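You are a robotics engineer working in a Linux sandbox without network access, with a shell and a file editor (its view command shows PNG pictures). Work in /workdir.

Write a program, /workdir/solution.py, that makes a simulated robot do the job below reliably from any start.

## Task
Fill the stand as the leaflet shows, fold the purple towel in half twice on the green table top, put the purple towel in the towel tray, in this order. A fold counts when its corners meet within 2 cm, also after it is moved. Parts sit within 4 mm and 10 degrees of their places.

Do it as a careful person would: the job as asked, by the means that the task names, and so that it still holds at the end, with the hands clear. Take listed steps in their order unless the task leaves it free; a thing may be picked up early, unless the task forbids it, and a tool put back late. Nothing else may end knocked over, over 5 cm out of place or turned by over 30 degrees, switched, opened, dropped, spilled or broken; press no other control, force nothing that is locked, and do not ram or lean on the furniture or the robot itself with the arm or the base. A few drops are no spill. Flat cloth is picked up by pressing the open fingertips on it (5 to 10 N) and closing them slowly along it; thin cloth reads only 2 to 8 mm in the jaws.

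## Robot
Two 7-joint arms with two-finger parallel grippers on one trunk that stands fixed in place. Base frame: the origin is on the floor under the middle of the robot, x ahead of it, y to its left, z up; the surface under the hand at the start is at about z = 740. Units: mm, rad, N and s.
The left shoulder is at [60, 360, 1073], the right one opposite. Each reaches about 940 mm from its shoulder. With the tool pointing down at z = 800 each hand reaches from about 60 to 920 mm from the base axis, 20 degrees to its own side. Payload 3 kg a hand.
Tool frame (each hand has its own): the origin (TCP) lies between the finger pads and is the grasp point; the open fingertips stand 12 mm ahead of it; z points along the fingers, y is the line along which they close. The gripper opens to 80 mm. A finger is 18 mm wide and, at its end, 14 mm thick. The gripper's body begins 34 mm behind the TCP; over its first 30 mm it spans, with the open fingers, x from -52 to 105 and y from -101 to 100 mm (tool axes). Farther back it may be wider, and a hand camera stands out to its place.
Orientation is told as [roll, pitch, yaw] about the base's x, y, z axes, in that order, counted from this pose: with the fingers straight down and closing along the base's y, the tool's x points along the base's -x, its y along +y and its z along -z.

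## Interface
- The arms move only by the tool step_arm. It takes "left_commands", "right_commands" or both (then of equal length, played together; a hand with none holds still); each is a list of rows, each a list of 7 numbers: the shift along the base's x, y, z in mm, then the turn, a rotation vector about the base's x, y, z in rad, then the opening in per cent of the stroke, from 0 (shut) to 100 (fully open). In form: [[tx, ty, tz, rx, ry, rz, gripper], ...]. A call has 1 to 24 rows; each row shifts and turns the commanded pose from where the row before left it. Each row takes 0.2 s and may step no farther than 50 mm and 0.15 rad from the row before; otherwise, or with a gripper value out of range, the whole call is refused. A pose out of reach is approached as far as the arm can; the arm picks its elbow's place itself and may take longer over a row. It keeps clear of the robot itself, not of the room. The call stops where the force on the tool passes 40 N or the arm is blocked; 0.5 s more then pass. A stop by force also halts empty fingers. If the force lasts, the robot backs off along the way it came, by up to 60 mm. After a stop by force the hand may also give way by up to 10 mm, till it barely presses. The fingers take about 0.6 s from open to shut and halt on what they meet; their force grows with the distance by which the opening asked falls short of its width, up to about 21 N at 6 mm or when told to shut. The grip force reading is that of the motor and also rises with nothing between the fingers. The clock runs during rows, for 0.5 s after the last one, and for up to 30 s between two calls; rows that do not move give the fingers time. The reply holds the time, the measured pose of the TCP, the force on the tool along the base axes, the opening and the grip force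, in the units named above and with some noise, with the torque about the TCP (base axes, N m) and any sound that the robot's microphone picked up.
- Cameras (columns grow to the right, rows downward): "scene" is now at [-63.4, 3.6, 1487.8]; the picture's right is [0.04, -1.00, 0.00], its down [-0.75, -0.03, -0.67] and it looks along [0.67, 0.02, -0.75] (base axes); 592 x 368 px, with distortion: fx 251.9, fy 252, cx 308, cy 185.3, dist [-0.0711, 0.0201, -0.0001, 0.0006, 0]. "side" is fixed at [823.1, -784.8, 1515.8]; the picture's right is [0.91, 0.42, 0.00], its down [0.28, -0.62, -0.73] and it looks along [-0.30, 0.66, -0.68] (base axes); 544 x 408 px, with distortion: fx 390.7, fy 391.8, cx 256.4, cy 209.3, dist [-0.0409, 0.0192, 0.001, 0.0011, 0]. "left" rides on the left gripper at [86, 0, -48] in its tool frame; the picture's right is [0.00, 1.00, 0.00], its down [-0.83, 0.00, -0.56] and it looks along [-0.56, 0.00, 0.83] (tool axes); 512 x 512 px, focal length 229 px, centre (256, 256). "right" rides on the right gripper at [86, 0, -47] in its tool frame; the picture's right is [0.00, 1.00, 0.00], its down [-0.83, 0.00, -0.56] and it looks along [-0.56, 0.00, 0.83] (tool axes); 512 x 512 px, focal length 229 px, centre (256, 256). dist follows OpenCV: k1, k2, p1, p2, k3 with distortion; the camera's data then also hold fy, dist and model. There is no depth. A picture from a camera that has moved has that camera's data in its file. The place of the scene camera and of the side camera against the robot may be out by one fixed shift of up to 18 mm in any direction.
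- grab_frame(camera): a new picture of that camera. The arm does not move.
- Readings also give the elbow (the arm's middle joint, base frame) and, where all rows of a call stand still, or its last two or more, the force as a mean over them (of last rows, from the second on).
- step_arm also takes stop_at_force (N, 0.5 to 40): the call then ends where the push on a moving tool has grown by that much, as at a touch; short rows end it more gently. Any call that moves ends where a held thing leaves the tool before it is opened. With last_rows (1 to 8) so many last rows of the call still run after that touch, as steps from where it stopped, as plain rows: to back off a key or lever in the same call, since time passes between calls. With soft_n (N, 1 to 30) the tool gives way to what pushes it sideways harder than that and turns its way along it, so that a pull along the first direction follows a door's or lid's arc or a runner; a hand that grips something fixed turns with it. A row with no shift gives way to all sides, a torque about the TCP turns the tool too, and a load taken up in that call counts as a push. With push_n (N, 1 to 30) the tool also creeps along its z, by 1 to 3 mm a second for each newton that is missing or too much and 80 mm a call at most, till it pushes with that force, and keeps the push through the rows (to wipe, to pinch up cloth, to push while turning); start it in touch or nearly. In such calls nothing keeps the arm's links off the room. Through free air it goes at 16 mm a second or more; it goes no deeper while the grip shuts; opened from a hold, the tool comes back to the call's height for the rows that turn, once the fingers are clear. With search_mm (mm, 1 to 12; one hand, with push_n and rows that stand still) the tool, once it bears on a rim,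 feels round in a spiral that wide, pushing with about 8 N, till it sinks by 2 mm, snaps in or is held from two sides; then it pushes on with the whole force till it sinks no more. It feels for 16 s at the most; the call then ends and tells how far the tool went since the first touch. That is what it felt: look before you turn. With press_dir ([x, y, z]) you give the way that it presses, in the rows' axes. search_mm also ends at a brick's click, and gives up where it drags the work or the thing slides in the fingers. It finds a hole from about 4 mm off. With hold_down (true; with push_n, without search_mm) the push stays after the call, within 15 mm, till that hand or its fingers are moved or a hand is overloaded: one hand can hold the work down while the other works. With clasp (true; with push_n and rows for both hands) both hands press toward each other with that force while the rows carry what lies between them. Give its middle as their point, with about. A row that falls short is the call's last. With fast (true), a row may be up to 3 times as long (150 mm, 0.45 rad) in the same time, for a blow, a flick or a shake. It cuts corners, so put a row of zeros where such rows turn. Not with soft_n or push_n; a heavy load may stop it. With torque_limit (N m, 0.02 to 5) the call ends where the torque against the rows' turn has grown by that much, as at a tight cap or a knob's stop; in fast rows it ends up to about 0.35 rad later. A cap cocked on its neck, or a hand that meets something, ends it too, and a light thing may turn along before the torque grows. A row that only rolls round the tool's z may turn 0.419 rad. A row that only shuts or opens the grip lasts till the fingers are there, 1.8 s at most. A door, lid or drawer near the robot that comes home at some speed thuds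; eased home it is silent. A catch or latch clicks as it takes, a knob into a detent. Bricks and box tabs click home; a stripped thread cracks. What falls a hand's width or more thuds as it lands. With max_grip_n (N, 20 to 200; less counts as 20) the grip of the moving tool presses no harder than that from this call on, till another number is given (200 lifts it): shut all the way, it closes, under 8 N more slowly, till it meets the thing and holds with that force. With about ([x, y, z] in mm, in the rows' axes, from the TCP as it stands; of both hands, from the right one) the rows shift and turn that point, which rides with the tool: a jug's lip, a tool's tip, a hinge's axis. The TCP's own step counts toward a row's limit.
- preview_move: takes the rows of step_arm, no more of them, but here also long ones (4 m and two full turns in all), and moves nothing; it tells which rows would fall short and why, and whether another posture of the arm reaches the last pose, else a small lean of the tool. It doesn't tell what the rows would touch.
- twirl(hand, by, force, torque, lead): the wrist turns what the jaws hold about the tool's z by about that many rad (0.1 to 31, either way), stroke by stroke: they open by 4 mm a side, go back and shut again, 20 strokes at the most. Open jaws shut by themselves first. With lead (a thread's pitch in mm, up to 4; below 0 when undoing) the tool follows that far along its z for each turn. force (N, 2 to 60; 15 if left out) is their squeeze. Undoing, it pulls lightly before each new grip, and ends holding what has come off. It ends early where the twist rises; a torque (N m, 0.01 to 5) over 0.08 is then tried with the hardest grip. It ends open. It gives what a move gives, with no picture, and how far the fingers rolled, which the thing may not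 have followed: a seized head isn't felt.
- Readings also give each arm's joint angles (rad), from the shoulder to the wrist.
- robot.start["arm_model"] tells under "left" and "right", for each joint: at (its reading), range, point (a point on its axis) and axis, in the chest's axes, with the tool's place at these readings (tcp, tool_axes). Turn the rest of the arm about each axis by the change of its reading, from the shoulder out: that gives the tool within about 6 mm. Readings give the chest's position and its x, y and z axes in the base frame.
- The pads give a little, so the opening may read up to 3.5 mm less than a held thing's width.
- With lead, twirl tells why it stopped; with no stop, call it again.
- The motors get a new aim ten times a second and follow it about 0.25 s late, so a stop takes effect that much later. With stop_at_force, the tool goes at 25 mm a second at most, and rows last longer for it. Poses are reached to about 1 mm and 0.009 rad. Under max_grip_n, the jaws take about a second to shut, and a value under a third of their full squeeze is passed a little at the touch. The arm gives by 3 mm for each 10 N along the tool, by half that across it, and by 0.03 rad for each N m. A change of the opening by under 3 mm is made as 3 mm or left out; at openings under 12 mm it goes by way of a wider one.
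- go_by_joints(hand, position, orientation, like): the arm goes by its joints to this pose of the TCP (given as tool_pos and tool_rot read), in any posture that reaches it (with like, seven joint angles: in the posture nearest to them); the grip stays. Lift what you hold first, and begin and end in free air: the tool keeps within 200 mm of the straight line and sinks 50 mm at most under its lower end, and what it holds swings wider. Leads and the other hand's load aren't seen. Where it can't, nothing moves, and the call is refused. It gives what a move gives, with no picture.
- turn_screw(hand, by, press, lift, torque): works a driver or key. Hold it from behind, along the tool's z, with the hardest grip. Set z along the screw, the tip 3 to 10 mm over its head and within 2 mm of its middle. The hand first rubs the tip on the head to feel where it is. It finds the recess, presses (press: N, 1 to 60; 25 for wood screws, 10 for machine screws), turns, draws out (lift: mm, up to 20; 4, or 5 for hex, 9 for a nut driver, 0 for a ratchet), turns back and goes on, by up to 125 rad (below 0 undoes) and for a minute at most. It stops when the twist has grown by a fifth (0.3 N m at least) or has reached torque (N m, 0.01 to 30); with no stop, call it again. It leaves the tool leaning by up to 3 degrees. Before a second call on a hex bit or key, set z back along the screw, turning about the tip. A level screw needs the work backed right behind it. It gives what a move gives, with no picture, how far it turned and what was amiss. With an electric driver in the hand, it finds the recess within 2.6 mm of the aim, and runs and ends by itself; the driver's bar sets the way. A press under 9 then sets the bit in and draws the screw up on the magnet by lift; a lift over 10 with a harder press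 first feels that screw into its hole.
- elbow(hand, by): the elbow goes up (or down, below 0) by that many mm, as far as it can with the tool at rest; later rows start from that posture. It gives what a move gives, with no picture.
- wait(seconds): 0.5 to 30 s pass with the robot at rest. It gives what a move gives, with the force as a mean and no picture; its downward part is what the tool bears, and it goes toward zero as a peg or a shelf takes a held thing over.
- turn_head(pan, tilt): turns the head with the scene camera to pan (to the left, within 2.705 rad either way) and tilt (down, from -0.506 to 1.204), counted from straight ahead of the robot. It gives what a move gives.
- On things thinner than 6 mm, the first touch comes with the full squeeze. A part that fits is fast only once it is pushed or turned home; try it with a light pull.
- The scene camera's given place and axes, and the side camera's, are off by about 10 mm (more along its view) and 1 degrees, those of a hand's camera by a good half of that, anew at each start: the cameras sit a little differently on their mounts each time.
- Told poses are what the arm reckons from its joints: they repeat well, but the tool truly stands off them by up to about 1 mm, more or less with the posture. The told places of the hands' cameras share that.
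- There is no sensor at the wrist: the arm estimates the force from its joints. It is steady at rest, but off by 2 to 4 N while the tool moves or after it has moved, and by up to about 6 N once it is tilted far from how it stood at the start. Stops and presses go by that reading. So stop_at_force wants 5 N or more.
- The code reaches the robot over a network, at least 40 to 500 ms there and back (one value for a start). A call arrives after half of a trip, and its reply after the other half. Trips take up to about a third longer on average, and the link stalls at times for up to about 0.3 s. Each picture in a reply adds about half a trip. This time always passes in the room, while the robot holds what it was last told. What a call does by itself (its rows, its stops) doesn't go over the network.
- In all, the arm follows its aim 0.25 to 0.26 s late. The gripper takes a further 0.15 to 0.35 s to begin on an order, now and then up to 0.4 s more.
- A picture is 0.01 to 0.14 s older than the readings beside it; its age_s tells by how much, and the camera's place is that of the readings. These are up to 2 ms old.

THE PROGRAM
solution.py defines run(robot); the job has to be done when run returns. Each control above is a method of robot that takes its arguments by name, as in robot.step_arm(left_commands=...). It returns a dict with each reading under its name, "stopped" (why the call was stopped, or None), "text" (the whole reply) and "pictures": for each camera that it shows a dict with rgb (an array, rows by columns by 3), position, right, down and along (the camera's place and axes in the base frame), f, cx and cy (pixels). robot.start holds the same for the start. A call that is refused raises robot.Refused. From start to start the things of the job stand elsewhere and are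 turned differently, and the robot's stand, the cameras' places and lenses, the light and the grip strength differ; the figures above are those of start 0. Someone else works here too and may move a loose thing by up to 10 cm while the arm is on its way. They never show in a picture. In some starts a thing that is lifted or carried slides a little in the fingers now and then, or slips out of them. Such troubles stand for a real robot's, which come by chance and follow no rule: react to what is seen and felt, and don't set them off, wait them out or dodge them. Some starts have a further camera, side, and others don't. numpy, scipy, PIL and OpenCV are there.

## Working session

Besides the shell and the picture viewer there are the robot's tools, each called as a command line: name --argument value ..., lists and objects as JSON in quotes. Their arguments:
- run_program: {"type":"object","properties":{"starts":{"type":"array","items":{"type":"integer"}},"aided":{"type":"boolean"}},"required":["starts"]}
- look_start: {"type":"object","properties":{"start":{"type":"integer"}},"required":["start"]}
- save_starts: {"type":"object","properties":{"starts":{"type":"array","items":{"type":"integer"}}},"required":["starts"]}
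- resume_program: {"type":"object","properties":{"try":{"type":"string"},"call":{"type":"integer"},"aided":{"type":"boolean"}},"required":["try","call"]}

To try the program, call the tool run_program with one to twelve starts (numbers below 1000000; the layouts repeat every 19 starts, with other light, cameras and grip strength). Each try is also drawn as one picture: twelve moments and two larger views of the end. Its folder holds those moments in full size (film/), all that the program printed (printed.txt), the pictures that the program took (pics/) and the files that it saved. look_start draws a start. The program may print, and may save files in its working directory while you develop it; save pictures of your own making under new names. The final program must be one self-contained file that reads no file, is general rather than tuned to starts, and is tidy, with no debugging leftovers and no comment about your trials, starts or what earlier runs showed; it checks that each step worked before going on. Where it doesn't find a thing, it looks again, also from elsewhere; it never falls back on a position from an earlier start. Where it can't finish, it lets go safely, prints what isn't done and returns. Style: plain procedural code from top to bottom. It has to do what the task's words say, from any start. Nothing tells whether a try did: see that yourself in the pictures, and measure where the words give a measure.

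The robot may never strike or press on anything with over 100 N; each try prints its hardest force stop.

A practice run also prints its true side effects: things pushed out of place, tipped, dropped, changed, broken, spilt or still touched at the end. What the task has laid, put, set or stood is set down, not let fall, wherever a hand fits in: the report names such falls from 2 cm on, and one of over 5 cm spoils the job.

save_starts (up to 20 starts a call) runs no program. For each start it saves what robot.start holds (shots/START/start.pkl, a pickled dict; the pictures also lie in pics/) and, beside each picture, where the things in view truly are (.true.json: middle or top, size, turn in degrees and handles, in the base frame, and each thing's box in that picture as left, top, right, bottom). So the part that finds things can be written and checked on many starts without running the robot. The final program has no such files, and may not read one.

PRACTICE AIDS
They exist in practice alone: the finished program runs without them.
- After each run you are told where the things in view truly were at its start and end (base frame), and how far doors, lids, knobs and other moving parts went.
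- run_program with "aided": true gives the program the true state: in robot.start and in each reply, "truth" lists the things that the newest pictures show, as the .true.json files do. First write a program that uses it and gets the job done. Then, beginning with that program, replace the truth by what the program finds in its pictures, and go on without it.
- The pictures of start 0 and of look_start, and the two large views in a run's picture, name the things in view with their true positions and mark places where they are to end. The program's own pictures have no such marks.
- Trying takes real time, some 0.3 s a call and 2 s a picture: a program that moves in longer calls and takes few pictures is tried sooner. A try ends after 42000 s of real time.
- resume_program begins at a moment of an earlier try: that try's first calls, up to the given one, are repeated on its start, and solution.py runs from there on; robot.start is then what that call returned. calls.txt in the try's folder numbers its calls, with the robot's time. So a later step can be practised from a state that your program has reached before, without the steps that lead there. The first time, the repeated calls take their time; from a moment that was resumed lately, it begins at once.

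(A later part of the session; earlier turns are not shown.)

```bash
cd /workdir && cat src/p4_spread.py
```

```text
# ---------------------------------------------------------------- seeing the towel

TOWEL_LENGTH, TOWEL_WIDTH = 457.0, 274.0
DIAGONAL = float(np.hypot(TOWEL_LENGTH, TOWEL_WIDTH))
STRIP, PACKET = (136.0, 453.0), (138.0, 228.0)
CELL = 2.0
SPACING = 3.0


def sample(view, layer, points):
    """A layer of the view toward the points; not a number where they are out of sight."""
    pixels = project(view, points)
    values = map_coordinates(layer, [pixels[..., 1], pixels[..., 0]], order=1, mode="nearest")
    return np.where(in_sight(view, pixels), values, np.nan)


def even_outline(points):
    """A closed line as evenly spaced points, counterclockwise."""
    points = gaussian_filter1d(points, 1.0, axis=0, mode="wrap")
    points = points if cv2.contourArea(points.astype(np.float32), True) > 0 else points[::-1]
    points = np.vstack([points, points[:1]])
    lengths = np.r_[0, np.cumsum(np.linalg.norm(np.diff(points, axis=0), axis=1))]
    marks = np.arange(0, lengths[-1], SPACING)
    return np.c_[np.interp(marks, lengths, points[:, 0]), np.interp(marks, lengths, points[:, 1])]


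def fit_line(points):
    """The direction of the best line, from the first point to the last, and the scatter about it."""
    _, spread, directions = np.linalg.svd(points - points.mean(axis=0))
    return directions[0] * np.sign(directions[0] @ (points[-1] - points[0])), spread[1] / np.sqrt(len(points))


def outline_corners(outline, cloth):
    """Where the outline juts out: the tip, its angle and legs, the way inward and how unlike a flat corner it is."""
    back, ahead = np.roll(outline, 12, axis=0) - outline, np.roll(outline, -12, axis=0) - outline
    angles = (np.arctan2(back[:, 1], back[:, 0]) - np.arctan2(ahead[:, 1], ahead[:, 0])) % (2 * np.pi)
    corners = []
    for index in np.flatnonzero((angles == minimum_filter1d(angles, 21, mode="wrap")) & (angles < 2.4)):
        legs, scatter = zip(*(fit_line(np.take(outline, index + way * np.arange(3, 24), axis=0, mode="wrap"))
                              for way in (1, -1)))
        near = cloth[np.linalg.norm(cloth - outline[index], axis=1) < 60]
        corners.append(SimpleNamespace(tip=outline[index], angle=angles[index], legs=legs,
                                       inward=unit(near.mean(axis=0) - outline[index]),
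                                       flaw=abs(legs[0] @ legs[1]) / 0.3 + max(scatter) / 3))
    return corners


def towel_shape(scene, views, z=TABLE + 4):
    """What the views show of the towel from above, at this height; None where they show none."""
    (x0, y0), (x1, y1) = scene.table
    xs, ys = np.arange(x0 - 40, x1, CELL), np.arange(y0, y1, CELL)
    cells = lattice(xs, ys).reshape(len(xs), len(ys), 2)
    tint = np.fmin.reduce([sample(view, view.tone[..., :2].min(axis=2), at_height(cells, z)) for view in views])
    patch = binary_fill_holes(largest_patch(tint > 0.24))
    if patch.sum() * CELL ** 2 < 5000:
        return None
    fine = cv2.resize(patch.astype(np.uint8) * 255, None, fx=4, fy=4, interpolation=cv2.INTER_LINEAR) > 127
    border = max(cv2.findContours(fine.astype(np.uint8), cv2.RETR_EXTERNAL, cv2.CHAIN_APPROX_NONE)[0], key=len)
    outline = even_outline(cells[0, 0] + CELL * (border[::4, 0, ::-1] - 1.5) / 4)
    cloth = cells[patch]
    place, half = best_rectangle(outline)
    return SimpleNamespace(views=views, outline=outline, cloth=cloth, middle=cloth.mean(axis=0), place=place,
                           size=2 * half, area=len(cloth) * CELL ** 2, corners=outline_corners(outline, cloth),
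                           whole=np.isfinite(tint[binary_dilation(patch)]).all())


def best_rectangle(outline):
    """The rectangle that fits the outline: its place, with y along its length, and its half sizes."""
    middle, sizes, degrees = cv2.minAreaRect(outline.astype(np.float32))
    yaw = near_angle(np.radians(degrees) + (np.pi / 2 if sizes[0] > sizes[1] else 0), 0.0, np.pi)
    fit = least_squares(lambda v: np.max(np.abs(turned(outline - v[:2], -v[2])) - v[3:], axis=1),
                        [*middle, yaw, min(sizes) / 2, max(sizes) / 2], loss="soft_l1", x_scale=[1, 1, 0.01, 1, 1])
    return fit.x[:3], fit.x[3:]


def rectangle_corners(towel):
    """The outline's four corners: near and far at its right end, near and far at its left end."""
    corners = []
    for along, across in lattice([-1, 1], [-1, 1]):
        index = np.argmax(towel.outline @ turned((across, along), towel.place[2]))
        legs = [np.take(towel.outline, index + way * np.arange(3, 12), axis=0, mode="wrap") for way in (1, -1)]
        local = [turned(leg - towel.place[:2], -towel.place[2]) for leg in legs]
        side, end = local if along * across < 0 else local[::-1]
        corners.append(placed((side[:, 0].mean(), end[:, 1].mean()), towel.place))
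    return np.reshape(corners, (2, 2, 2))


def raggedness(towel):
    """How far the outline and its rectangle lie from each other at the worst."""
    local, half = turned(towel.outline - towel.place[:2], -towel.place[2]), towel.size / 2
    at_corners = np.linalg.norm(local - lattice([-1, 1], [-1, 1])[:, None] * half, axis=2).min(axis=1)
    return max(np.abs(np.max(np.abs(local) - half, axis=1)).max(), at_corners.max())


def lies_flat(towel):
    return np.abs(towel.size - (TOWEL_WIDTH, TOWEL_LENGTH)).max() < 10 and raggedness(towel) < 12


def edge_share(towel, start, end):
    """The share of the line between two points along which an edge of the cloth shows."""
    across = np.arange(-20, 21, 2.0)[:, None] * heading(bearing(end - start) + np.pi / 2)
    probes = at_height(np.linspace(start, end, 36)[3:-3, None] + across, TABLE + 8)
    values = np.array([sample(view, view.tone[..., 2], probes) for view in towel.views])
    return np.mean(np.any(np.abs(values[..., 2:] - values[..., :-2]) > 0.07, axis=(0, 2)))


def within_reach(hand, pose):
    """The pose, shifted toward the shoulder or away from it as far as the arm needs."""
    for _ in range(40):
        outward = pose[:2] - shoulder(hand)[:2]
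        if reach_margin(hand, pose) < 10:
            pose = shifted(pose, 10 * unit(outward) * np.sign(400 - np.linalg.norm(outward)))
    return pose


def see_towel(bot, scene, z=TABLE + 4):
    """Look at the towel from above with both hands."""
    views = []
    for shift in (0, 0, -120, 120):
        middle = scene.towel[:, :2].mean(axis=0) if len(scene.towel) else np.array([520.0, -50.0])
        spots = {hand: middle + (60 + shift, 170 * SIDE[hand]) for hand in HANDS}
        travel(bot, {hand: within_reach(hand, pose_at(spots[hand], 1110, 0.0, 0.3)) for hand in HANDS}, opening=STROKE)
        views += [look(bot, hand) for hand in HANDS]
        towel = towel_shape(scene, views, z)
        scene.towel = at_height(towel.cloth[::40], TABLE + 10) if towel else np.zeros((0, 3))
        if towel and towel.whole:
            follow_furnishings(scene, views)
            return towel
    raise Unfinished("the towel was not found")


def follow_furnishings(scene, views):
    """Note where the views show that the tray or the stand has been moved."""
    for thing in (scene.tray, scene.stand):
        if likeness(views, thing.look, thing.place[None, :2], thing.place[2])[0] < 0.7:
            place, score = find(views, thing.look, spots_round(thing.place, 120, 10), 10)
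            if score > 0.8:
                note_place(scene, thing, place)


# ---------------------------------------------------------------- handling cloth

LAYER = 5.0
TOUCH = TABLE + 15
PINCH_GAP = 42.0
FOLD_GAP = 48.0
HEM = PINCH_GAP / 2 + 10
INSET = 22.0
DRAG = 55.0
LEAN = 0.28


def holding(bot):
    """The hands that have cloth between their shut fingers."""
    return [hand for hand in HANDS if not bot.opening[hand] and finger_gap(bot, hand) > 1.2]


def pinch(bot, poses, gap=PINCH_GAP):
    """Press the open fingertips on the cloth and close them along it."""
    if travel(bot, {hand: raised(pose, 25) for hand, pose in poses.items()}, opening=gap):
        move(bot, poses, step=5, stop_at_force=7, max_grip_n=200)
        set_fingers(bot, poses, [gap] * 5, push_n=8)
        set_fingers(bot, poses, [*np.arange(gap - 3.6, 5, -3.6), 0], push_n=8)
        set_fingers(bot, poses, [0])


def take_hold(bot, scene, poses, inward):
    """Pinch with each hand, going farther inward where it gets no cloth; tells whether all hold some."""
    points = obstacles(scene)
    for deeper, wider, turn in ((0, 0, 0.0), (10, 8, 0.0), (22, 16, 0.5)):
        tries = {hand: shifted(pose, deeper * inward[hand]) + [0, 0, 0, turn * SIDE[hand], 0, 0]
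                 for hand, pose in poses.items() if hand not in holding(bot)}
        if tries and hands_fit(tries, points, 5, PINCH_GAP + wider):
            pinch(bot, tries, PINCH_GAP + wider)
            move(bot, {hand: raised(tool_pose(bot, hand), 15) for hand in tries})
    return set(poses) <= set(holding(bot))


def release(bot, hands, forward=np.zeros(2), gap=PINCH_GAP):
    """Open the fingers, with the rear one staying in place, and lift them off the cloth."""
    shift = forward * (gap / 2 - 4) / 4
    send(bot, {hand: [[*map(float, shift), 0, 0, 0, 0, 100 * (4 + (gap + 4) * share) / STROKE]
                      for share in (0.25, 0.5, 0.75, 1.0)] for hand in hands})
    poses = {hand: tool_pose(bot, hand) for hand in hands}
    backs = {hand: pose - np.r_[25 * tool_axes(pose)[:, 2], 0, 0, 0] for hand, pose in poses.items()}
    move(bot, {hand: [back, at_level(back, max(back[2], TRAVEL))] for hand, back in backs.items()}, step=30)


def drape_way(end, forward, hang):
    """The poses that lay cloth, which hangs this far down from the hand, by drawing it forward to the end."""
    run = hang + DRAG - (end[2] - TABLE)
    stations = ((run + 55, hang + 24), (run, hang), (run - 60, hang - 25), (run - 110, hang - 60))
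    return [at_level(shifted(end, -back * forward), TABLE + height) for back, height in stations] + [end]


def edge_poses(mat, across, span, z):
    """Both hands on a line along the mat, closing across it, with their cameras outward."""
    return {hand: pose_at(placed((across, SIDE[hand] * span / 2), mat), z, mat[2] - SIDE[hand] * np.pi / 2, LEAN)
            for hand in HANDS}


def hands_fit(poses, points, room, gap=PINCH_GAP):
    return all(can_take(hand, pose) and clearance(pose, gap, points) > room for hand, pose in poses.items())


def choose_mat(scene, near_length, far_length):
    """The place for a towel of these lengths along its near and its far side, with y along them."""
    points = obstacles(scene)
    plan_view = points[np.unique(np.round(points[:, :2] / 12), axis=0, return_index=True)[1], :2]
    half = TOWEL_WIDTH / 2
    corners = np.array([(-half, near_length / 2), (-half, -near_length / 2), (half, far_length / 2), (half, -far_length / 2)])
    front = scene.table[0, 0]

    def rate(spots, yaw):
        local = turned(plan_view, -yaw) - turned(spots, -yaw)[:, None]
        length = (near_length + far_length) / 2 + (far_length - near_length) * local[..., 0] / TOWEL_WIDTH
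        room = np.maximum(np.abs(local[..., 0]) - half, np.abs(local[..., 1]) - length / 2).min(axis=1)
        room = np.minimum(room, spots[:, 0] + turned(corners, yaw)[:, 0].min() - front)
        worth = np.minimum(room, 35) - 20 * abs(yaw) - 0.03 * np.linalg.norm(spots - (front + 190, 0), axis=1)
        return [(value, np.r_[spot, yaw]) for value, spot in zip(worth, spots)]

    def workable(mat):
        lines = (HEM - half, 0, half - HEM) if near_length == far_length else (HEM - half,)
        return all(hands_fit(edge_poses(mat, across, near_length - 2 * INSET, TOUCH), points, 12) for across in lines)

    def best(options):
        return next((mat for _, mat in sorted(options, key=lambda option: -option[0])[:1500] if workable(mat)), None)

    spots = lattice(np.arange(front + 130, 760, 15), np.arange(-210, 211, 15))
    rough = best([option for yaw in np.radians(np.arange(-30, 31, 10)) for option in rate(spots, yaw)])
    if rough is None:
        raise Unfinished("there is no room to spread the towel")
    return best([option for turn in (-0.09, 0, 0.09) for option in rate(spots_round(rough, 24, 3), rough[2] + turn)])


# ---------------------------------------------------------------- spreading the towel

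def span_of(bot):
    return np.linalg.norm(tool_pose(bot, "left")[:3] - tool_pose(bot, "right")[:3])


def lay_between_hands(bot, mat, lead, longest):
    """Draw the towel taut between both hands, hanging free, and lay it down forward (lead 1) or backward (-1)."""
    forward, hang, across = lead * heading(mat[2]), TOWEL_WIDTH - HEM + 12, lead * (TOWEL_WIDTH / 2 - HEM)

    def ways(span):
        return {hand: [within_reach(hand, pose) for pose in drape_way(end, forward, hang)]
                for hand, end in edge_poses(mat, across, span, TOUCH + 3).items()}

    def starts(span):
        return {hand: way[0] for hand, way in ways(span).items()}

    poses = {hand: tool_pose(bot, hand) for hand in HANDS}
    move(bot, {hand: [at_level((3 * poses[hand] + start) / 4, max(poses[hand][2], TABLE + 170)), start]
               for hand, start in starts(min(span_of(bot), longest) - 8).items()}, step=30)
    taut = len(holding(bot)) < 2 or not move(bot, starts(longest), step=2.5, stop_at_force=6)
    move(bot, ways(span_of(bot) - 8 * taut), step=22)
    release(bot, HANDS, forward)


def corner_pose(scene, hand, spot, yaw, turns=(0, 0.3, -0.3, 0.6, -0.6)):
    """A pose to pinch at the spot with about this yaw that keeps clear of other things; None if there is none."""
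    points = obstacles(scene)
    tries = [pose_at(spot, TOUCH, wrist_yaw(hand, spot, yaw + turn), lean) for turn in turns for lean in (LEAN, 0.0)]
    return next((pose for pose in tries if hands_fit({hand: pose}, points, 10)), None)


def tip_pose(scene, hand, corner):
    """A pose to pinch across a corner, if it can be with the camera toward the tip."""
    return corner_pose(scene, hand, corner.tip + 40 * corner.inward, bearing(corner.inward),
                       (0, 0.4, -0.4, 0.8, -0.8, np.pi, np.pi + 0.5, np.pi - 0.5))


def plan_edges(scene, towel):
    """Pairs of corners that look like the ends of a long edge, the best first, with the poses to pinch them."""
    plans = []
    for right, left in permutations(towel.corners, 2):
        chord = left.tip - right.tip
        distance, along = np.linalg.norm(chord), unit(chord)
        flat = [corner for corner, way in ((right, along), (left, -along))
                if corner.flaw < 1.4 and max(leg @ way for leg in corner.legs) > 0.97]
        if not (flat and along[1] > 0.55 and -75 < distance - TOWEL_LENGTH < 25):
            continue
        forward = turned(along, -np.pi / 2)
        lead = -np.sign(flat[0].inward @ forward)
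        corners, poses = {"left": left, "right": right}, {}
        for hand, corner in corners.items():
            square = -SIDE[hand] * INSET * along - lead * HEM * forward
            spot = corner.tip + (square if corner.flaw < 1.4 else 40 * corner.inward)
            poses[hand] = corner_pose(scene, hand, spot, bearing(-SIDE[hand] * along))
        if all(pose is not None for pose in poses.values()):
            worth = 3 * edge_share(towel, right.tip, left.tip) + len(flat) - abs(distance - TOWEL_LENGTH) / 60
            plans.append(SimpleNamespace(worth=worth, poses=poses, lead=lead,
                                         inward={hand: corner.inward for hand, corner in corners.items()}))
    return sorted(plans, key=lambda plan: -plan.worth)


def take_corner(bot, scene, towel):
    """Pinch the likeliest true corner with one hand; returns that hand, or None."""
    for corner in sorted(towel.corners, key=lambda c: 70 * c.angle + 30 * min(c.flaw, 2)
                         - np.linalg.norm(c.tip - towel.middle)):
        for hand in HANDS if corner.tip[1] > 60 else HANDS[::-1]:
            pose = tip_pose(scene, hand, corner)
            if pose is not None:
                park(bot, [OTHER[hand]])
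                return hand if take_hold(bot, scene, {hand: pose}, {hand: corner.inward}) else None
    raise Unfinished("no corner of the towel is in reach")


def take_lowest_tip(bot, scene, mat, hand):
    """Hang the towel from the hand, trail its lowest tip onto the table and pinch that with the other hand."""
    other, now = OTHER[hand], tool_pose(bot, hand)
    forward = SIDE[hand] * heading(mat[2] + np.pi / 2)
    end = pose_at(mat[:2] + 130 * forward, TABLE + 290, mat[2] - SIDE[hand] * np.pi / 2)
    way = np.array(drape_way(end, forward, DIAGONAL - 25))
    way += within_reach(hand, way[0]) - way[0]
    move(bot, {hand: [raised(now, 80), at_level((now + way[0]) / 2, TABLE + 400), way[0]]}, step=30)
    move(bot, {hand: way[1:]}, step=22)
    over_tip = pose_at(way[-1, :2] - 280 * forward, TABLE + 220, wrist_yaw(other, mat, end[3] + np.pi))
    if hand not in holding(bot) or not travel(bot, {other: within_reach(other, over_tip)}, opening=STROKE):
        return False
    lying = towel_shape(scene, [look(bot, other)], TABLE + 8)
    tips = [corner for corner in lying.corners if (way[-1, :2] - corner.tip) @ forward > 60] if lying else []
    for corner in sorted(tips, key=lambda corner: corner.tip @ forward + 25 * corner.angle):
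        pose = tip_pose(scene, other, corner)
        if pose is not None:
            return take_hold(bot, scene, {other: pose}, {other: corner.inward})
    return False


def give_up_hold(bot):
    """Lower what the hands still hold onto the table and open them."""
    for hand in HANDS:
        if not bot.opening[hand]:
            if hand in holding(bot):
                now = tool_pose(bot, hand)
                upright = pose_at(now[:2], now[2], now[3])
                move(bot, {hand: [upright, at_level(upright, TABLE + 130)]} if now[2] > TABLE + 130 else {hand: upright})
                move(bot, {hand: at_level(upright, min(now[2], TABLE + 50))}, step=5, stop_at_force=7)
            release(bot, [hand])


def hem_poses(towel):
    """Both hands on the middles of the flat towel's short hems."""
    right, left = rectangle_corners(towel).mean(axis=1)
    line = np.r_[(right + left) / 2, bearing(left - right) - np.pi / 2]
    return edge_poses(line, 0, np.linalg.norm(left - right) - 2 * INSET, TOUCH)


def spread_towel(bot, scene):
    """Lift and lay the towel by its corners until it lies flat, with room to fold it.

    Held by two opposite corners it comes to lie folded along the diagonal, which shows the ends of a long edge.
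    Held by those it comes to lie open.
    """
    best_area, idle = 0.0, 0
    for _ in range(14):
        towel = see_towel(bot, scene)
        if lies_flat(towel) and hands_fit(hem_poses(towel), obstacles(scene), 4, FOLD_GAP):
            return towel
        idle = 0 if towel.area > 1.05 * best_area else idle + 1
        best_area = max(best_area, towel.area)
        plans = plan_edges(scene, towel) if idle < 3 else []
        if plans:
            mat = choose_mat(scene, TOWEL_LENGTH, TOWEL_LENGTH)
            if take_hold(bot, scene, plans[0].poses, plans[0].inward):
                lay_between_hands(bot, mat, plans[0].lead, TOWEL_LENGTH - 2 * INSET)
        else:
            mat, best_area = choose_mat(scene, DIAGONAL, DIAGONAL - 140), 0.0
            hand = take_corner(bot, scene, towel)
            if hand and take_lowest_tip(bot, scene, mat, hand):
                lay_between_hands(bot, mat, -1, DIAGONAL - 70)
        give_up_hold(bot)
        scene.towel = at_height(mat[None, :2], TABLE)
    raise Unfinished("the towel could not be spread")
```

```bash
cd /workdir && cat src/p5_fold.py src/p9_run.py src/exp.py src/dev.py src/state.py | cut -c1-400
```

```text
# ---------------------------------------------------------------- folding the towel

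CROSS_OFFSET = 3.0
TRAY_ROLL = 0.0


def folds_shown(towel):
    """How often the towel lies folded in half with its layers even; 0 for any other shape."""
    for folds, size in ((1, STRIP), (2, PACKET)):
        if np.all(np.abs(towel.size - size) < (9, 14)) and raggedness(towel) < 18:
            return folds
    return 0


def layered_ways(ends, forward, hang, roll, last_roll=0.6):
    """Ways that lay hanging layers down evenly: the hands roll against the bend that would stagger them."""
    ways = {hand: np.array(drape_way(end, forward, hang)) for hand, end in ends.items()}
    for way in ways.values():
        rolls = np.minimum((way[:, 2] - TABLE) / 82, [roll] * 4 + [last_roll])
        way[:, 5] = -np.sign(heading(way[0, 3] + np.pi / 2) @ forward) * rolls
        way[0, 2] += 8
    return ways


def way_forward(ways):
    way = next(iter(ways.values()))
    return unit(way[-1, :2] - way[0, :2])


def choose_lay(bot, scene, options, gap):
    """The first pair of picks and ways that the hands can follow clear of other things, or None."""
    points = obstacles(scene)
    for picks, ways in options:
        opened = {hand: shifted(way[-1], (gap / 2 - 4) * way_forward(ways)) for hand, way in ways.items()}
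        if hands_fit(opened, points, 3, gap + 8) and all(hands_fit({hand: pose}, points, 5, 20)
                                                         for hand in ways for pose in ways[hand]):
            park(bot, set(HANDS) - set(ways))
            if can_follow(bot, {hand: [picks[hand], at_level(picks[hand], way[0, 2]), *way] for hand, way in ways.items()}):
                return picks, ways
    return None


def lay_layers(bot, scene, ways, gap):
    """Lift what the hands hold until it hangs free, lay it down along the ways and let go."""
    lifts = {hand: [at_level(tool_pose(bot, hand), way[0, 2] + 10), way[0]] for hand, way in ways.items()}
    if set(ways) <= set(holding(bot)) and move(bot, lifts, step=25):
        move(bot, {hand: way[1:] for hand, way in ways.items()}, step=20)
        scene.crease_side = way_forward(ways)
        scene.towel = np.array([at_height((way[2, :2] + way[-1, :2]) / 2, TABLE) for way in ways.values()])
        if all(arrived(bot, hand, way[-1], 10) for hand, way in ways.items()):
            release(bot, ways, scene.crease_side, gap)


def fold_lengthwise(bot, scene, towel):
    """Lift the towel by the middles of its short hems, so that its halves hang side by side, and lay it down."""
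    mat, picks = choose_mat(scene, TOWEL_LENGTH, TOWEL_LENGTH), hem_poses(towel)
    span = np.linalg.norm(picks["left"][:2] - picks["right"][:2]) + 2
    options = ((picks, layered_ways(edge_poses(mat, lead * across, span, TABLE + 40), lead * heading(mat[2]), 128, roll))
               for roll in (1.1, 0.8, 0.4) for across in (53, 25) for lead in (-1, 1))
    plan = choose_lay(bot, scene, options, PINCH_GAP)
    if plan:
        pinch(bot, picks, FOLD_GAP)
        lay_layers(bot, scene, plan[1], PINCH_GAP)
    return bool(plan)


def crease_poses(place, side):
    """The right hand across the crease of the folded towel, with the outer finger on the table beyond it."""
    yaw = bearing(side) - np.pi / 2
    spot = place[:2] + (PACKET[1] / 2 - 29) * side
    return [pose_at(spot, TABLE + 24, wrist_yaw("right", spot, yaw + turn), 0.0, roll)
            for turn, roll in ((0.0, -0.2), (np.pi, 0.2))[::1 if side[1] > 0 else -1]]


def fold_crosswise(bot, scene, strip):
    """Lift the strip by its middle, so that its halves hang side by side, and lay it down."""
    points, along = obstacles(scene), heading(strip.place[2] + np.pi / 2)
    options = []
    for roll in (1.1, 0.8, 0.4):
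        for hand, lead in (("right", 1), ("left", -1), ("right", -1), ("left", 1)):
            forward = lead * along
            pick = pose_at(strip.place[:2] - CROSS_OFFSET * forward, TOUCH + LAYER, strip.place[2])
            end = pose_at(strip.place[:2] + 65 * forward, TABLE + 50, strip.place[2])
            if hands_fit({hand: pick}, points, 5, STROKE) and reach_margin("right", at_level(end, TABLE + 24)) > 40:
                options.append(({hand: pick}, layered_ways({hand: end}, forward, 210, roll)))
    plan = choose_lay(bot, scene, options, 72)
    if plan:
        pinch(bot, plan[0], STROKE - 2)
        lay_layers(bot, scene, plan[1], 72)
    return bool(plan)


# ---------------------------------------------------------------- putting the towel in the tray

def tray_options(scene, picks, side):
    """Picks, and ways that lay the towel along the tray with the same face up."""
    along = heading(scene.tray.place[2] + np.pi / 2)
    for last_roll in (0.55, 0.3):
        for pick in picks:
            for forward in sorted((along, -along), key=lambda way: way[0]):
                spot = scene.tray.place[:2] + 64 * forward
                end = pose_at(spot, TRAY_FLOOR + 48, wrist_yaw("right", spot, pick[3] + bearing(forward) - bearing(side)))
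                yield {"right": pick}, layered_ways({"right": end}, forward, 207, TRAY_ROLL, last_roll)


def watch_tray(bot, scene):
    """Let the left hand look where the tray is."""
    post = viewpoint(at_height(scene.tray.place[:2], TABLE), -1.35, -0.55, 660)
    travel(bot, {"left": within_reach("left", post)})
    follow_furnishings(scene, [look(bot, "left")])


def carry_to_tray(bot, scene, packet):
    """Take all four layers at the crease and lay them in the tray."""
    side = heading(near_angle(packet.place[2] + np.pi / 2, bearing(scene.crease_side), np.pi))
    place = packet.place[:2] + (packet.size[1] - PACKET[1]) / 2 * side
    picks = [pose for pose in crease_poses(place, side) if hands_fit({"right": pose}, obstacles(scene), 5, 70)]
    plan = choose_lay(bot, scene, tray_options(scene, picks, side), 44)
    if not plan:
        return False
    picks, ways = plan
    pinch(bot, picks, 70)
    now, start = tool_pose(bot, "right"), ways["right"][0]
    hanging = pose_at(now[:2] - 110 * side, start[2] + 40, now[3])
    over_tray = pose_at(start[:2], hanging[2], start[3])
    if holding(bot) and move(bot, {"right": [raised(now, 60), hanging, over_tray]}, step=24):
        planned_for = scene.tray.place
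        watch_tray(bot, scene)
        if scene.tray.place is not planned_for:
            plan = choose_lay(bot, scene, tray_options(scene, [over_tray], way_forward(ways)), 44)
        if plan:
            lay_layers(bot, scene, plan[1], 44)
    return True


def lies_in_tray(scene, towel):
    return inside(towel.outline, scene.tray.place, 110, 150).all()


def fold_and_stow(bot, scene):
    """Take the next step with the towel and look at it, until it lies folded twice in the tray."""
    folds = 0
    for _ in range(16):
        towel = towel if folds else spread_towel(bot, scene)
        tried = (fold_lengthwise, fold_crosswise, carry_to_tray)[folds](bot, scene, towel)
        give_up_hold(bot)
        towel = see_towel(bot, scene, TABLE + (7, 12, 16)[folds])
        folds = min(folds_shown(towel), folds + 1) if tried else 0
        if folds == 2 and lies_in_tray(scene, towel):
            return
    raise Unfinished("the towel does not lie folded in the tray")


# ---------------------------------------------------------------- the job

def begin(robot):
    bot = SimpleNamespace(robot=robot, reply=robot.start, opening={hand: STROKE for hand in HANDS},
                          table_tone={hand: np.array([-0.13, -0.23, 4.87]) for hand in HANDS},
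                          mount_error={hand: np.zeros(6) for hand in HANDS})
    scene = SimpleNamespace(table=None, stand=STAND, tray=TRAY, leaflet=LEAFLET, parts=leaflet_parts(),
                            towel=np.zeros((0, 3)), crease_side=None)
    for part in scene.parts:
        part.place, part.stance, part.seated = None, part.upright, False
    return bot, scene


def run(robot):
    bot, scene = begin(robot)
    steps = [(look_round, "finding the things"), (fill_stand, "filling the stand"),
             (fold_and_stow, "folding the towel and putting it in the tray"), (fill_stand, "a last look at the stand")]
    try:
        while steps:
            steps[0][0](bot, scene)
            steps.pop(0)
    except (Unfinished, robot.Refused) as trouble:
        print(f"Stopped: {trouble}. Not done: {'; '.join(name for _, name in steps)}.")
        give_up_hold(bot)
    park(bot, HANDS)

def snap(bot, hand):
    bot.robot.grab_frame(camera=hand); _towel()

def plough(bot, hand, pose, gap, inward, share=0.5):
    travel(bot, {hand: raised(pose, 25)}, opening=gap)
    move(bot, {hand: pose}, step=5, stop_at_force=7, max_grip_n=200)
    set_fingers(bot, [hand], [gap] * 4, push_n=8)
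    gaps = [*np.arange(gap - 3.6, 5, -3.6), 0]
    rows = [[*map(float, inward * 3.6 * share * (g > 7)), 0, 0, 0, 0, 100 * g / STROKE] for g in gaps]
    send(bot, {hand: rows}, push_n=8)
    set_fingers(bot, [hand], [0])

def skew_fold(bot, scene, towel, psi):
    mat, picks = choose_mat(scene, TOWEL_LENGTH, TOWEL_LENGTH), hem_poses(towel)
    span = np.linalg.norm(picks["left"][:2] - picks["right"][:2]) + 2
    picks = {h: p + [0, 0, 0, psi, 0, 0] for h, p in picks.items()}
    ways = layered_ways(edge_poses(mat, -53, span, TABLE + 40), -heading(mat[2]), 128, 1.1)
    pinch(bot, picks, FOLD_GAP); snap(bot, 'right')
    lay_layers(bot, scene, ways, PINCH_GAP)

def flip(bot, scene, strip, hand, lead, gap=50, side=12, most_roll=0.5):
    along, across = lead * heading(strip.place[2] + np.pi / 2), heading(strip.place[2])
    ends = rectangle_corners(strip).mean(axis=1)[::lead]
    log('ends', ends)
    pick = pose_at(ends[0] + (gap / 2 - 5) * along + side * across, TABLE + 18, strip.place[2], 0, 0.12 * lead)
    park(bot, [OTHER[hand]])
    plough(bot, hand, pick, gap, along)
    snap(bot, hand)
    middle, radius = ends.mean(axis=0) + side * across, np.linalg.norm(ends[1] - ends[0]) / 2 - (gap - 5)
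    way = []
    for a in np.radians([12, 30, 60, 90, 120, 145, 162, 174]):
        r = radius * (1 - 0.10 * np.sin(a) ** 2 - 0.05 * abs(np.sin(2 * a)))
        tip = np.r_[middle - r * np.cos(a) * along, TABLE + 10 + r * np.sin(a)]
        roll = np.clip(np.pi / 2 - a, -most_roll, 0.5)
        roll = np.sign(roll) * min(abs(roll), (tip[2] - TABLE) / 75)
        pose = pose_at(tip, tip[2], strip.place[2], 0, roll * lead)
        pose[:3] -= 12 * tool_axes(pose)[:, 2]
        way.append(pose)
    move(bot, {hand: way[:7]}, step=22); snap(bot, hand)
    move(bot, {hand: way[7:]}, step=12); snap(bot, hand)
    send(bot, {hand: [[*map(float, along * 7), 0, 0, 0, 0, 100 * g / STROKE] for g in (24, 38, 52, 66)]}); snap(bot, hand)
    move(bot, {hand: raised(tool_pose(bot, hand), 90)}, step=30); snap(bot, hand)
    return along

def hem_carry(bot, scene, packet, out, gap=64, side=15):
    across = heading(packet.place[2])
    ends = rectangle_corners(packet).mean(axis=1)
    end = ends[np.argmax(ends @ out)]
    pick = pose_at(end - (gap / 2 - 5) * out + side * across, TABLE + 24, packet.place[2], 0, 0.2)
    park(bot, ['left'])
    plough(bot, 'right', pick, gap, -out); snap(bot, 'right')
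    along = heading(scene.tray.place[2] + np.pi / 2); along *= np.sign(along @ out)
    yaw = near_angle(pick[3] + bearing(along) - bearing(out), 0)
    stop = pose_at(scene.tray.place[:2] + 55 * along + side * heading(yaw), TRAY_FLOOR + 48, yaw)
    way = layered_ways({'right': stop}, along, 195, 0.3, 0.3)['right']
    now = tool_pose(bot, 'right')
    hanging = pose_at(now[:2] - 110 * out, way[0, 2] + 40, now[3])
    move(bot, {'right': [raised(now, 60), hanging, at_level(way[0], hanging[2]), way[0]]}, step=24); snap(bot, 'right')
    move(bot, {'right': way[1:]}, step=20); snap(bot, 'right')
    send(bot, {'right': [[*map(float, along * 7), 0, 0, 0, 0, 100 * g / STROKE] for g in (32, 46, 60, 74)]}); snap(bot, 'right')
    move(bot, {'right': raised(tool_pose(bot, 'right'), 90)}, step=30); snap(bot, 'right')

def dev_run(robot):
    bot, scene = restore(robot)
    scene.towel = np.array([[545., 0, 740]])
    skew_fold(bot, scene, see_towel(bot, scene), 0.25)
    out = flip(bot, scene, see_towel(bot, scene, TABLE + 7), 'left', -1)
    hem_carry(bot, scene, see_towel(bot, scene, TABLE + 12), out)


# ======== dev tail
import os as _os, time as _time, pickle as _pickle, traceback as _tb, functools as _ft
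np.set_printoptions(precision=2, suppress=True, linewidth=200)
_D = dict(t0=_time.time(), t=0.0, pics=[], truth={}, depth=0, n=0)
_TRY, _START = (int(v) for v in _os.path.basename(_os.getcwd()).split('_start')) if '_start' in _os.getcwd() else (0, 0)
def log(*a):
    with open("log.txt", "a") as f: print(f"[{_D['n']}] {_D['t']:.0f}/{_time.time()-_D['t0']:.0f}", "  " * _D['depth'], *a, file=f)
def _truth(r):
    for x in r.get('truth') or []:
        if 'centre' in x or x['name'] not in _D['truth']: _D['truth'][x['name']] = x
class _Proxy:
    def __init__(s, r): s._r = r; s.start = r.start; s.Refused = r.Refused; _truth(r.start); _D['t'] = r.start['t']
    def __getattr__(s, name):
        def call(**k):
            _D['n'] += 1
            if _D['t'] > globals().get('_CAP', 1e9): raise RuntimeError('time cap')
            try: r = getattr(s._r, name)(**k)
            except s._r.Refused as e:
                log('REFUSED', name, str(e)[:200]); raise
            _truth(r); _D['t'] = r.get('t', _D['t'])
            if name == 'grab_frame':
                _D['pics'].append(dict(hand=k['camera'], pic=r['pictures'][k['camera']], truth=r.get('truth'), n=_D['n'], gap=_D.get('gap', {}).get(k['camera'], 80),
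                                       reply={a:b for a,b in _D['bot'].reply.items() if a not in ('pictures','truth','arm_model')}, mount=_D['bot'].mount_error.get(k['camera']) if 'bot' in _D else None))
                log('pic', len(_D['pics']) - 1, k['camera'])
            elif name == 'preview_move':
                if 'short' in r['text']: log('preview', r['text'][:220])
            else:
                _D['gap'] = {h: r[h + '_finger_gap'] for h in HANDS}
                hs = [h for h in HANDS if h + '_commands' in k or k.get('hand') == h]
                extra = {a: b for a, b in k.items() if 'commands' not in a and name == 'step_arm'}
                log('.', name if name != 'step_arm' else len(k[hs[0] + '_commands']), extra or '', *[f"{h[0]} {r[h+'_tool_pos']} {np.array(r[h+'_tool_rot'])[::-1]} F{r[h+'_contact_force']} g{r[h+'_finger_gap']}" for h in hs], ('STOP ' + r['stopped'][:150]) if r.get('stopped') else '',
                    *[l[:200] for l in r['text'].split('\n') if 'sound' in l.lower() or 'search' in l.lower() or 'heard' in l.lower()])
            return r
        return call
def _short(v):
    if isinstance(v, SimpleNamespace):
        if hasattr(v, 'name'): return v.name
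        if hasattr(v, 'robot') or hasattr(v, 'parts') or hasattr(v, 'rgb') or hasattr(v, 'points') or hasattr(v, 'cloth'): return ''
        return '{' + ' '.join(f'{a}={_short(b)}' for a, b in vars(v).items()) + '}'
    if isinstance(v, np.ndarray): return str(v) if v.size <= 12 else f'<{v.shape}>'
    if isinstance(v, (list, tuple)): return '(' + ' '.join(_short(x) for x in v[:6]) + ')'
    if isinstance(v, dict): return '{' + ' '.join(f'{a}:{_short(b)}' for a, b in v.items()) + '}'
    if isinstance(v, float): return f'{v:.2f}'
    return str(v)
def _trace(*names):
    for name in names:
        if name not in globals(): continue
        def wrap(f, name=name):
            def g(*a, **k):
                log('>', name, *[_short(x) for x in a]); _D['depth'] += 1
                try: r = f(*a, **k)
                finally: _D['depth'] -= 1
                log('<', name, _short(r)); return r
            return g
        globals()[name] = wrap(globals()[name])
def _result(*names):
    for name in names:
        if name not in globals(): continue
        def wrap(f, name=name):
            def g(*a, **k):
                t = _time.process_time(); r = f(*a, **k); log('=', name, _short(r), f'{_time.process_time()-t:.1f}s'); return r
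            return g
        globals()[name] = wrap(globals()[name])
_NAMES = {'stand': 'guest stand', 'tray': 'towel tray', 'beaker': 'guest beaker', 'shampoo': 'small shampoo bottle', 'bath foam': 'small bath foam bottle', 'lotion': 'small lotion bottle', 'soap': 'guest soap'}
def _check(name, things):
    f = globals()[name]
    def g(*a, **k):
        r = f(*a, **k)
        for th in things(*a):
            t = _D['truth'].get(_NAMES.get(th.name))
            if t and th.place is not None: log('   err', th.name, th.place[:2] - t['centre'][:2], round(float(np.degrees(near_angle(th.place[2] - np.radians(t['yaw']), 0, np.pi))), 1), 'z', t['foot_top_z'], 'tilt', t['tilt'])
        return r
    globals()[name] = g
_check('look_round', lambda b, s: [s.stand, s.tray, *s.parts]); _check('inspect_part', lambda b, s, p: [p]); _check('measure_stand', lambda b, s, p: [s.stand])
def _towel():
    t = _D['truth'].get('purple towel')
    if t: log('   TOWEL', [[int(v) for v in c] for c in t['own_corners']], 'open', t['lies_open'], 'top', t['top_z'])
_shape = towel_shape
def towel_shape(*a, **k):
    r = _shape(*a, **k); _towel()
    if r:
        log('   seen', round(r.area), [(c.tip.round().astype(int).tolist(), round(float(c.angle), 1), round(float(c.flaw), 1)) for c in r.corners])
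        log('   rect', r.place, r.size, round(float(raggedness(r)), 1))
    return r
_trace('spread_towel', 'pinch', 'take_hold', 'lay_between_hands', 'take_corner', 'take_lowest_tip', 'release', 'fold_lengthwise', 'fold_crosswise', 'carry_to_tray', 'lay_layers', 'give_up_hold', 'watch_tray')
_result('folds_shown', 'lies_in_tray', 'sits_in_stand', 'choose_mat', 'plan_edges', 'edge_share', 'note_place')
_trace('look_round', 'seat_part', 'pick_part', 'insert_part', 'set_down', 'inspect_part', 'straighten')
_result('find', 'fit_edges', 'calibrate', 'choose_move', 'find_table')
_begin = begin
def begin(robot):
    bot, scene = _begin(robot); _D['bot'], _D['scene'] = bot, scene; return bot, scene
_run = run
def run(robot):
    try: (globals().get('dev_run') or _run)(_Proxy(robot))
    except Exception: log(_tb.format_exc()); print(_tb.format_exc()[-600:])
    finally:
        log('mount', _D['bot'].mount_error if 'bot' in _D else '')
        _pickle.dump(_D['pics'], open('pics.pkl', 'wb'))

_STATE = {
    2: dict(mount={'left': [5.88, -2.26, -5.59, -0.13, -8.3, 11.51], 'right': [3.0, -0.63, 14.47, 1.37, 2.83, -0.39]}, stand=[628.0, 390.0, 0.5934119456780721], tray=[603.0, -534.0, -2.0420352248333655], leaflet=[816.7155694424331, 223.69945696689416, -0.12217304763960302], top=[715.0, -100.0]),
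    0: dict(mount={'left': [-5.85, -4.64, -2.16, -2.21, 17.34, -2.26], 'right': [0.26, 0.52, -1.62, -1.27, -3.87, 14.01]}, stand=[617.0, 362.0, -0.6457718232379019], tray=[656.0, -424.0, -1.3439035240356338], leaflet=[788.1819193028667, 125.98229135613784, 0.15707963267948966], top=[715.0, -100.0]),
    10: dict(mount={'left': [-1.31, -1.12, -3.33, 8.96, -12.13, -1.16], 'right': [0.65, 1.06, 3.94, -5.45, 0.89, -3.17]}, stand=[474.0, 355.0, 0.5934119456780721], tray=[478.0, -371.0, -1.7278759594743862], leaflet=[622.1315646635609, 420.9757482006774, 0.05235987755982996], top=[565.0, 0.0]),
}
def restore(robot):
    bot, scene = begin(robot); S = _STATE[_START]
    bot.mount_error = {h: np.array(v) for h, v in S['mount'].items()}
    bot.opening = {h: (0.0 if finger_gap(bot, h) < 25 else finger_gap(bot, h)) for h in HANDS}
    scene.stand.place, scene.tray.place, scene.leaflet.place = (np.array(S[k], float) for k in ('stand', 'tray', 'leaflet'))
    c = np.array(S['top']); scene.table = np.array([c - [360, 690], c + [360, 690]])
    for p in scene.parts: p.place, p.seated = seat_of(scene, p), True
    return bot, scene
```

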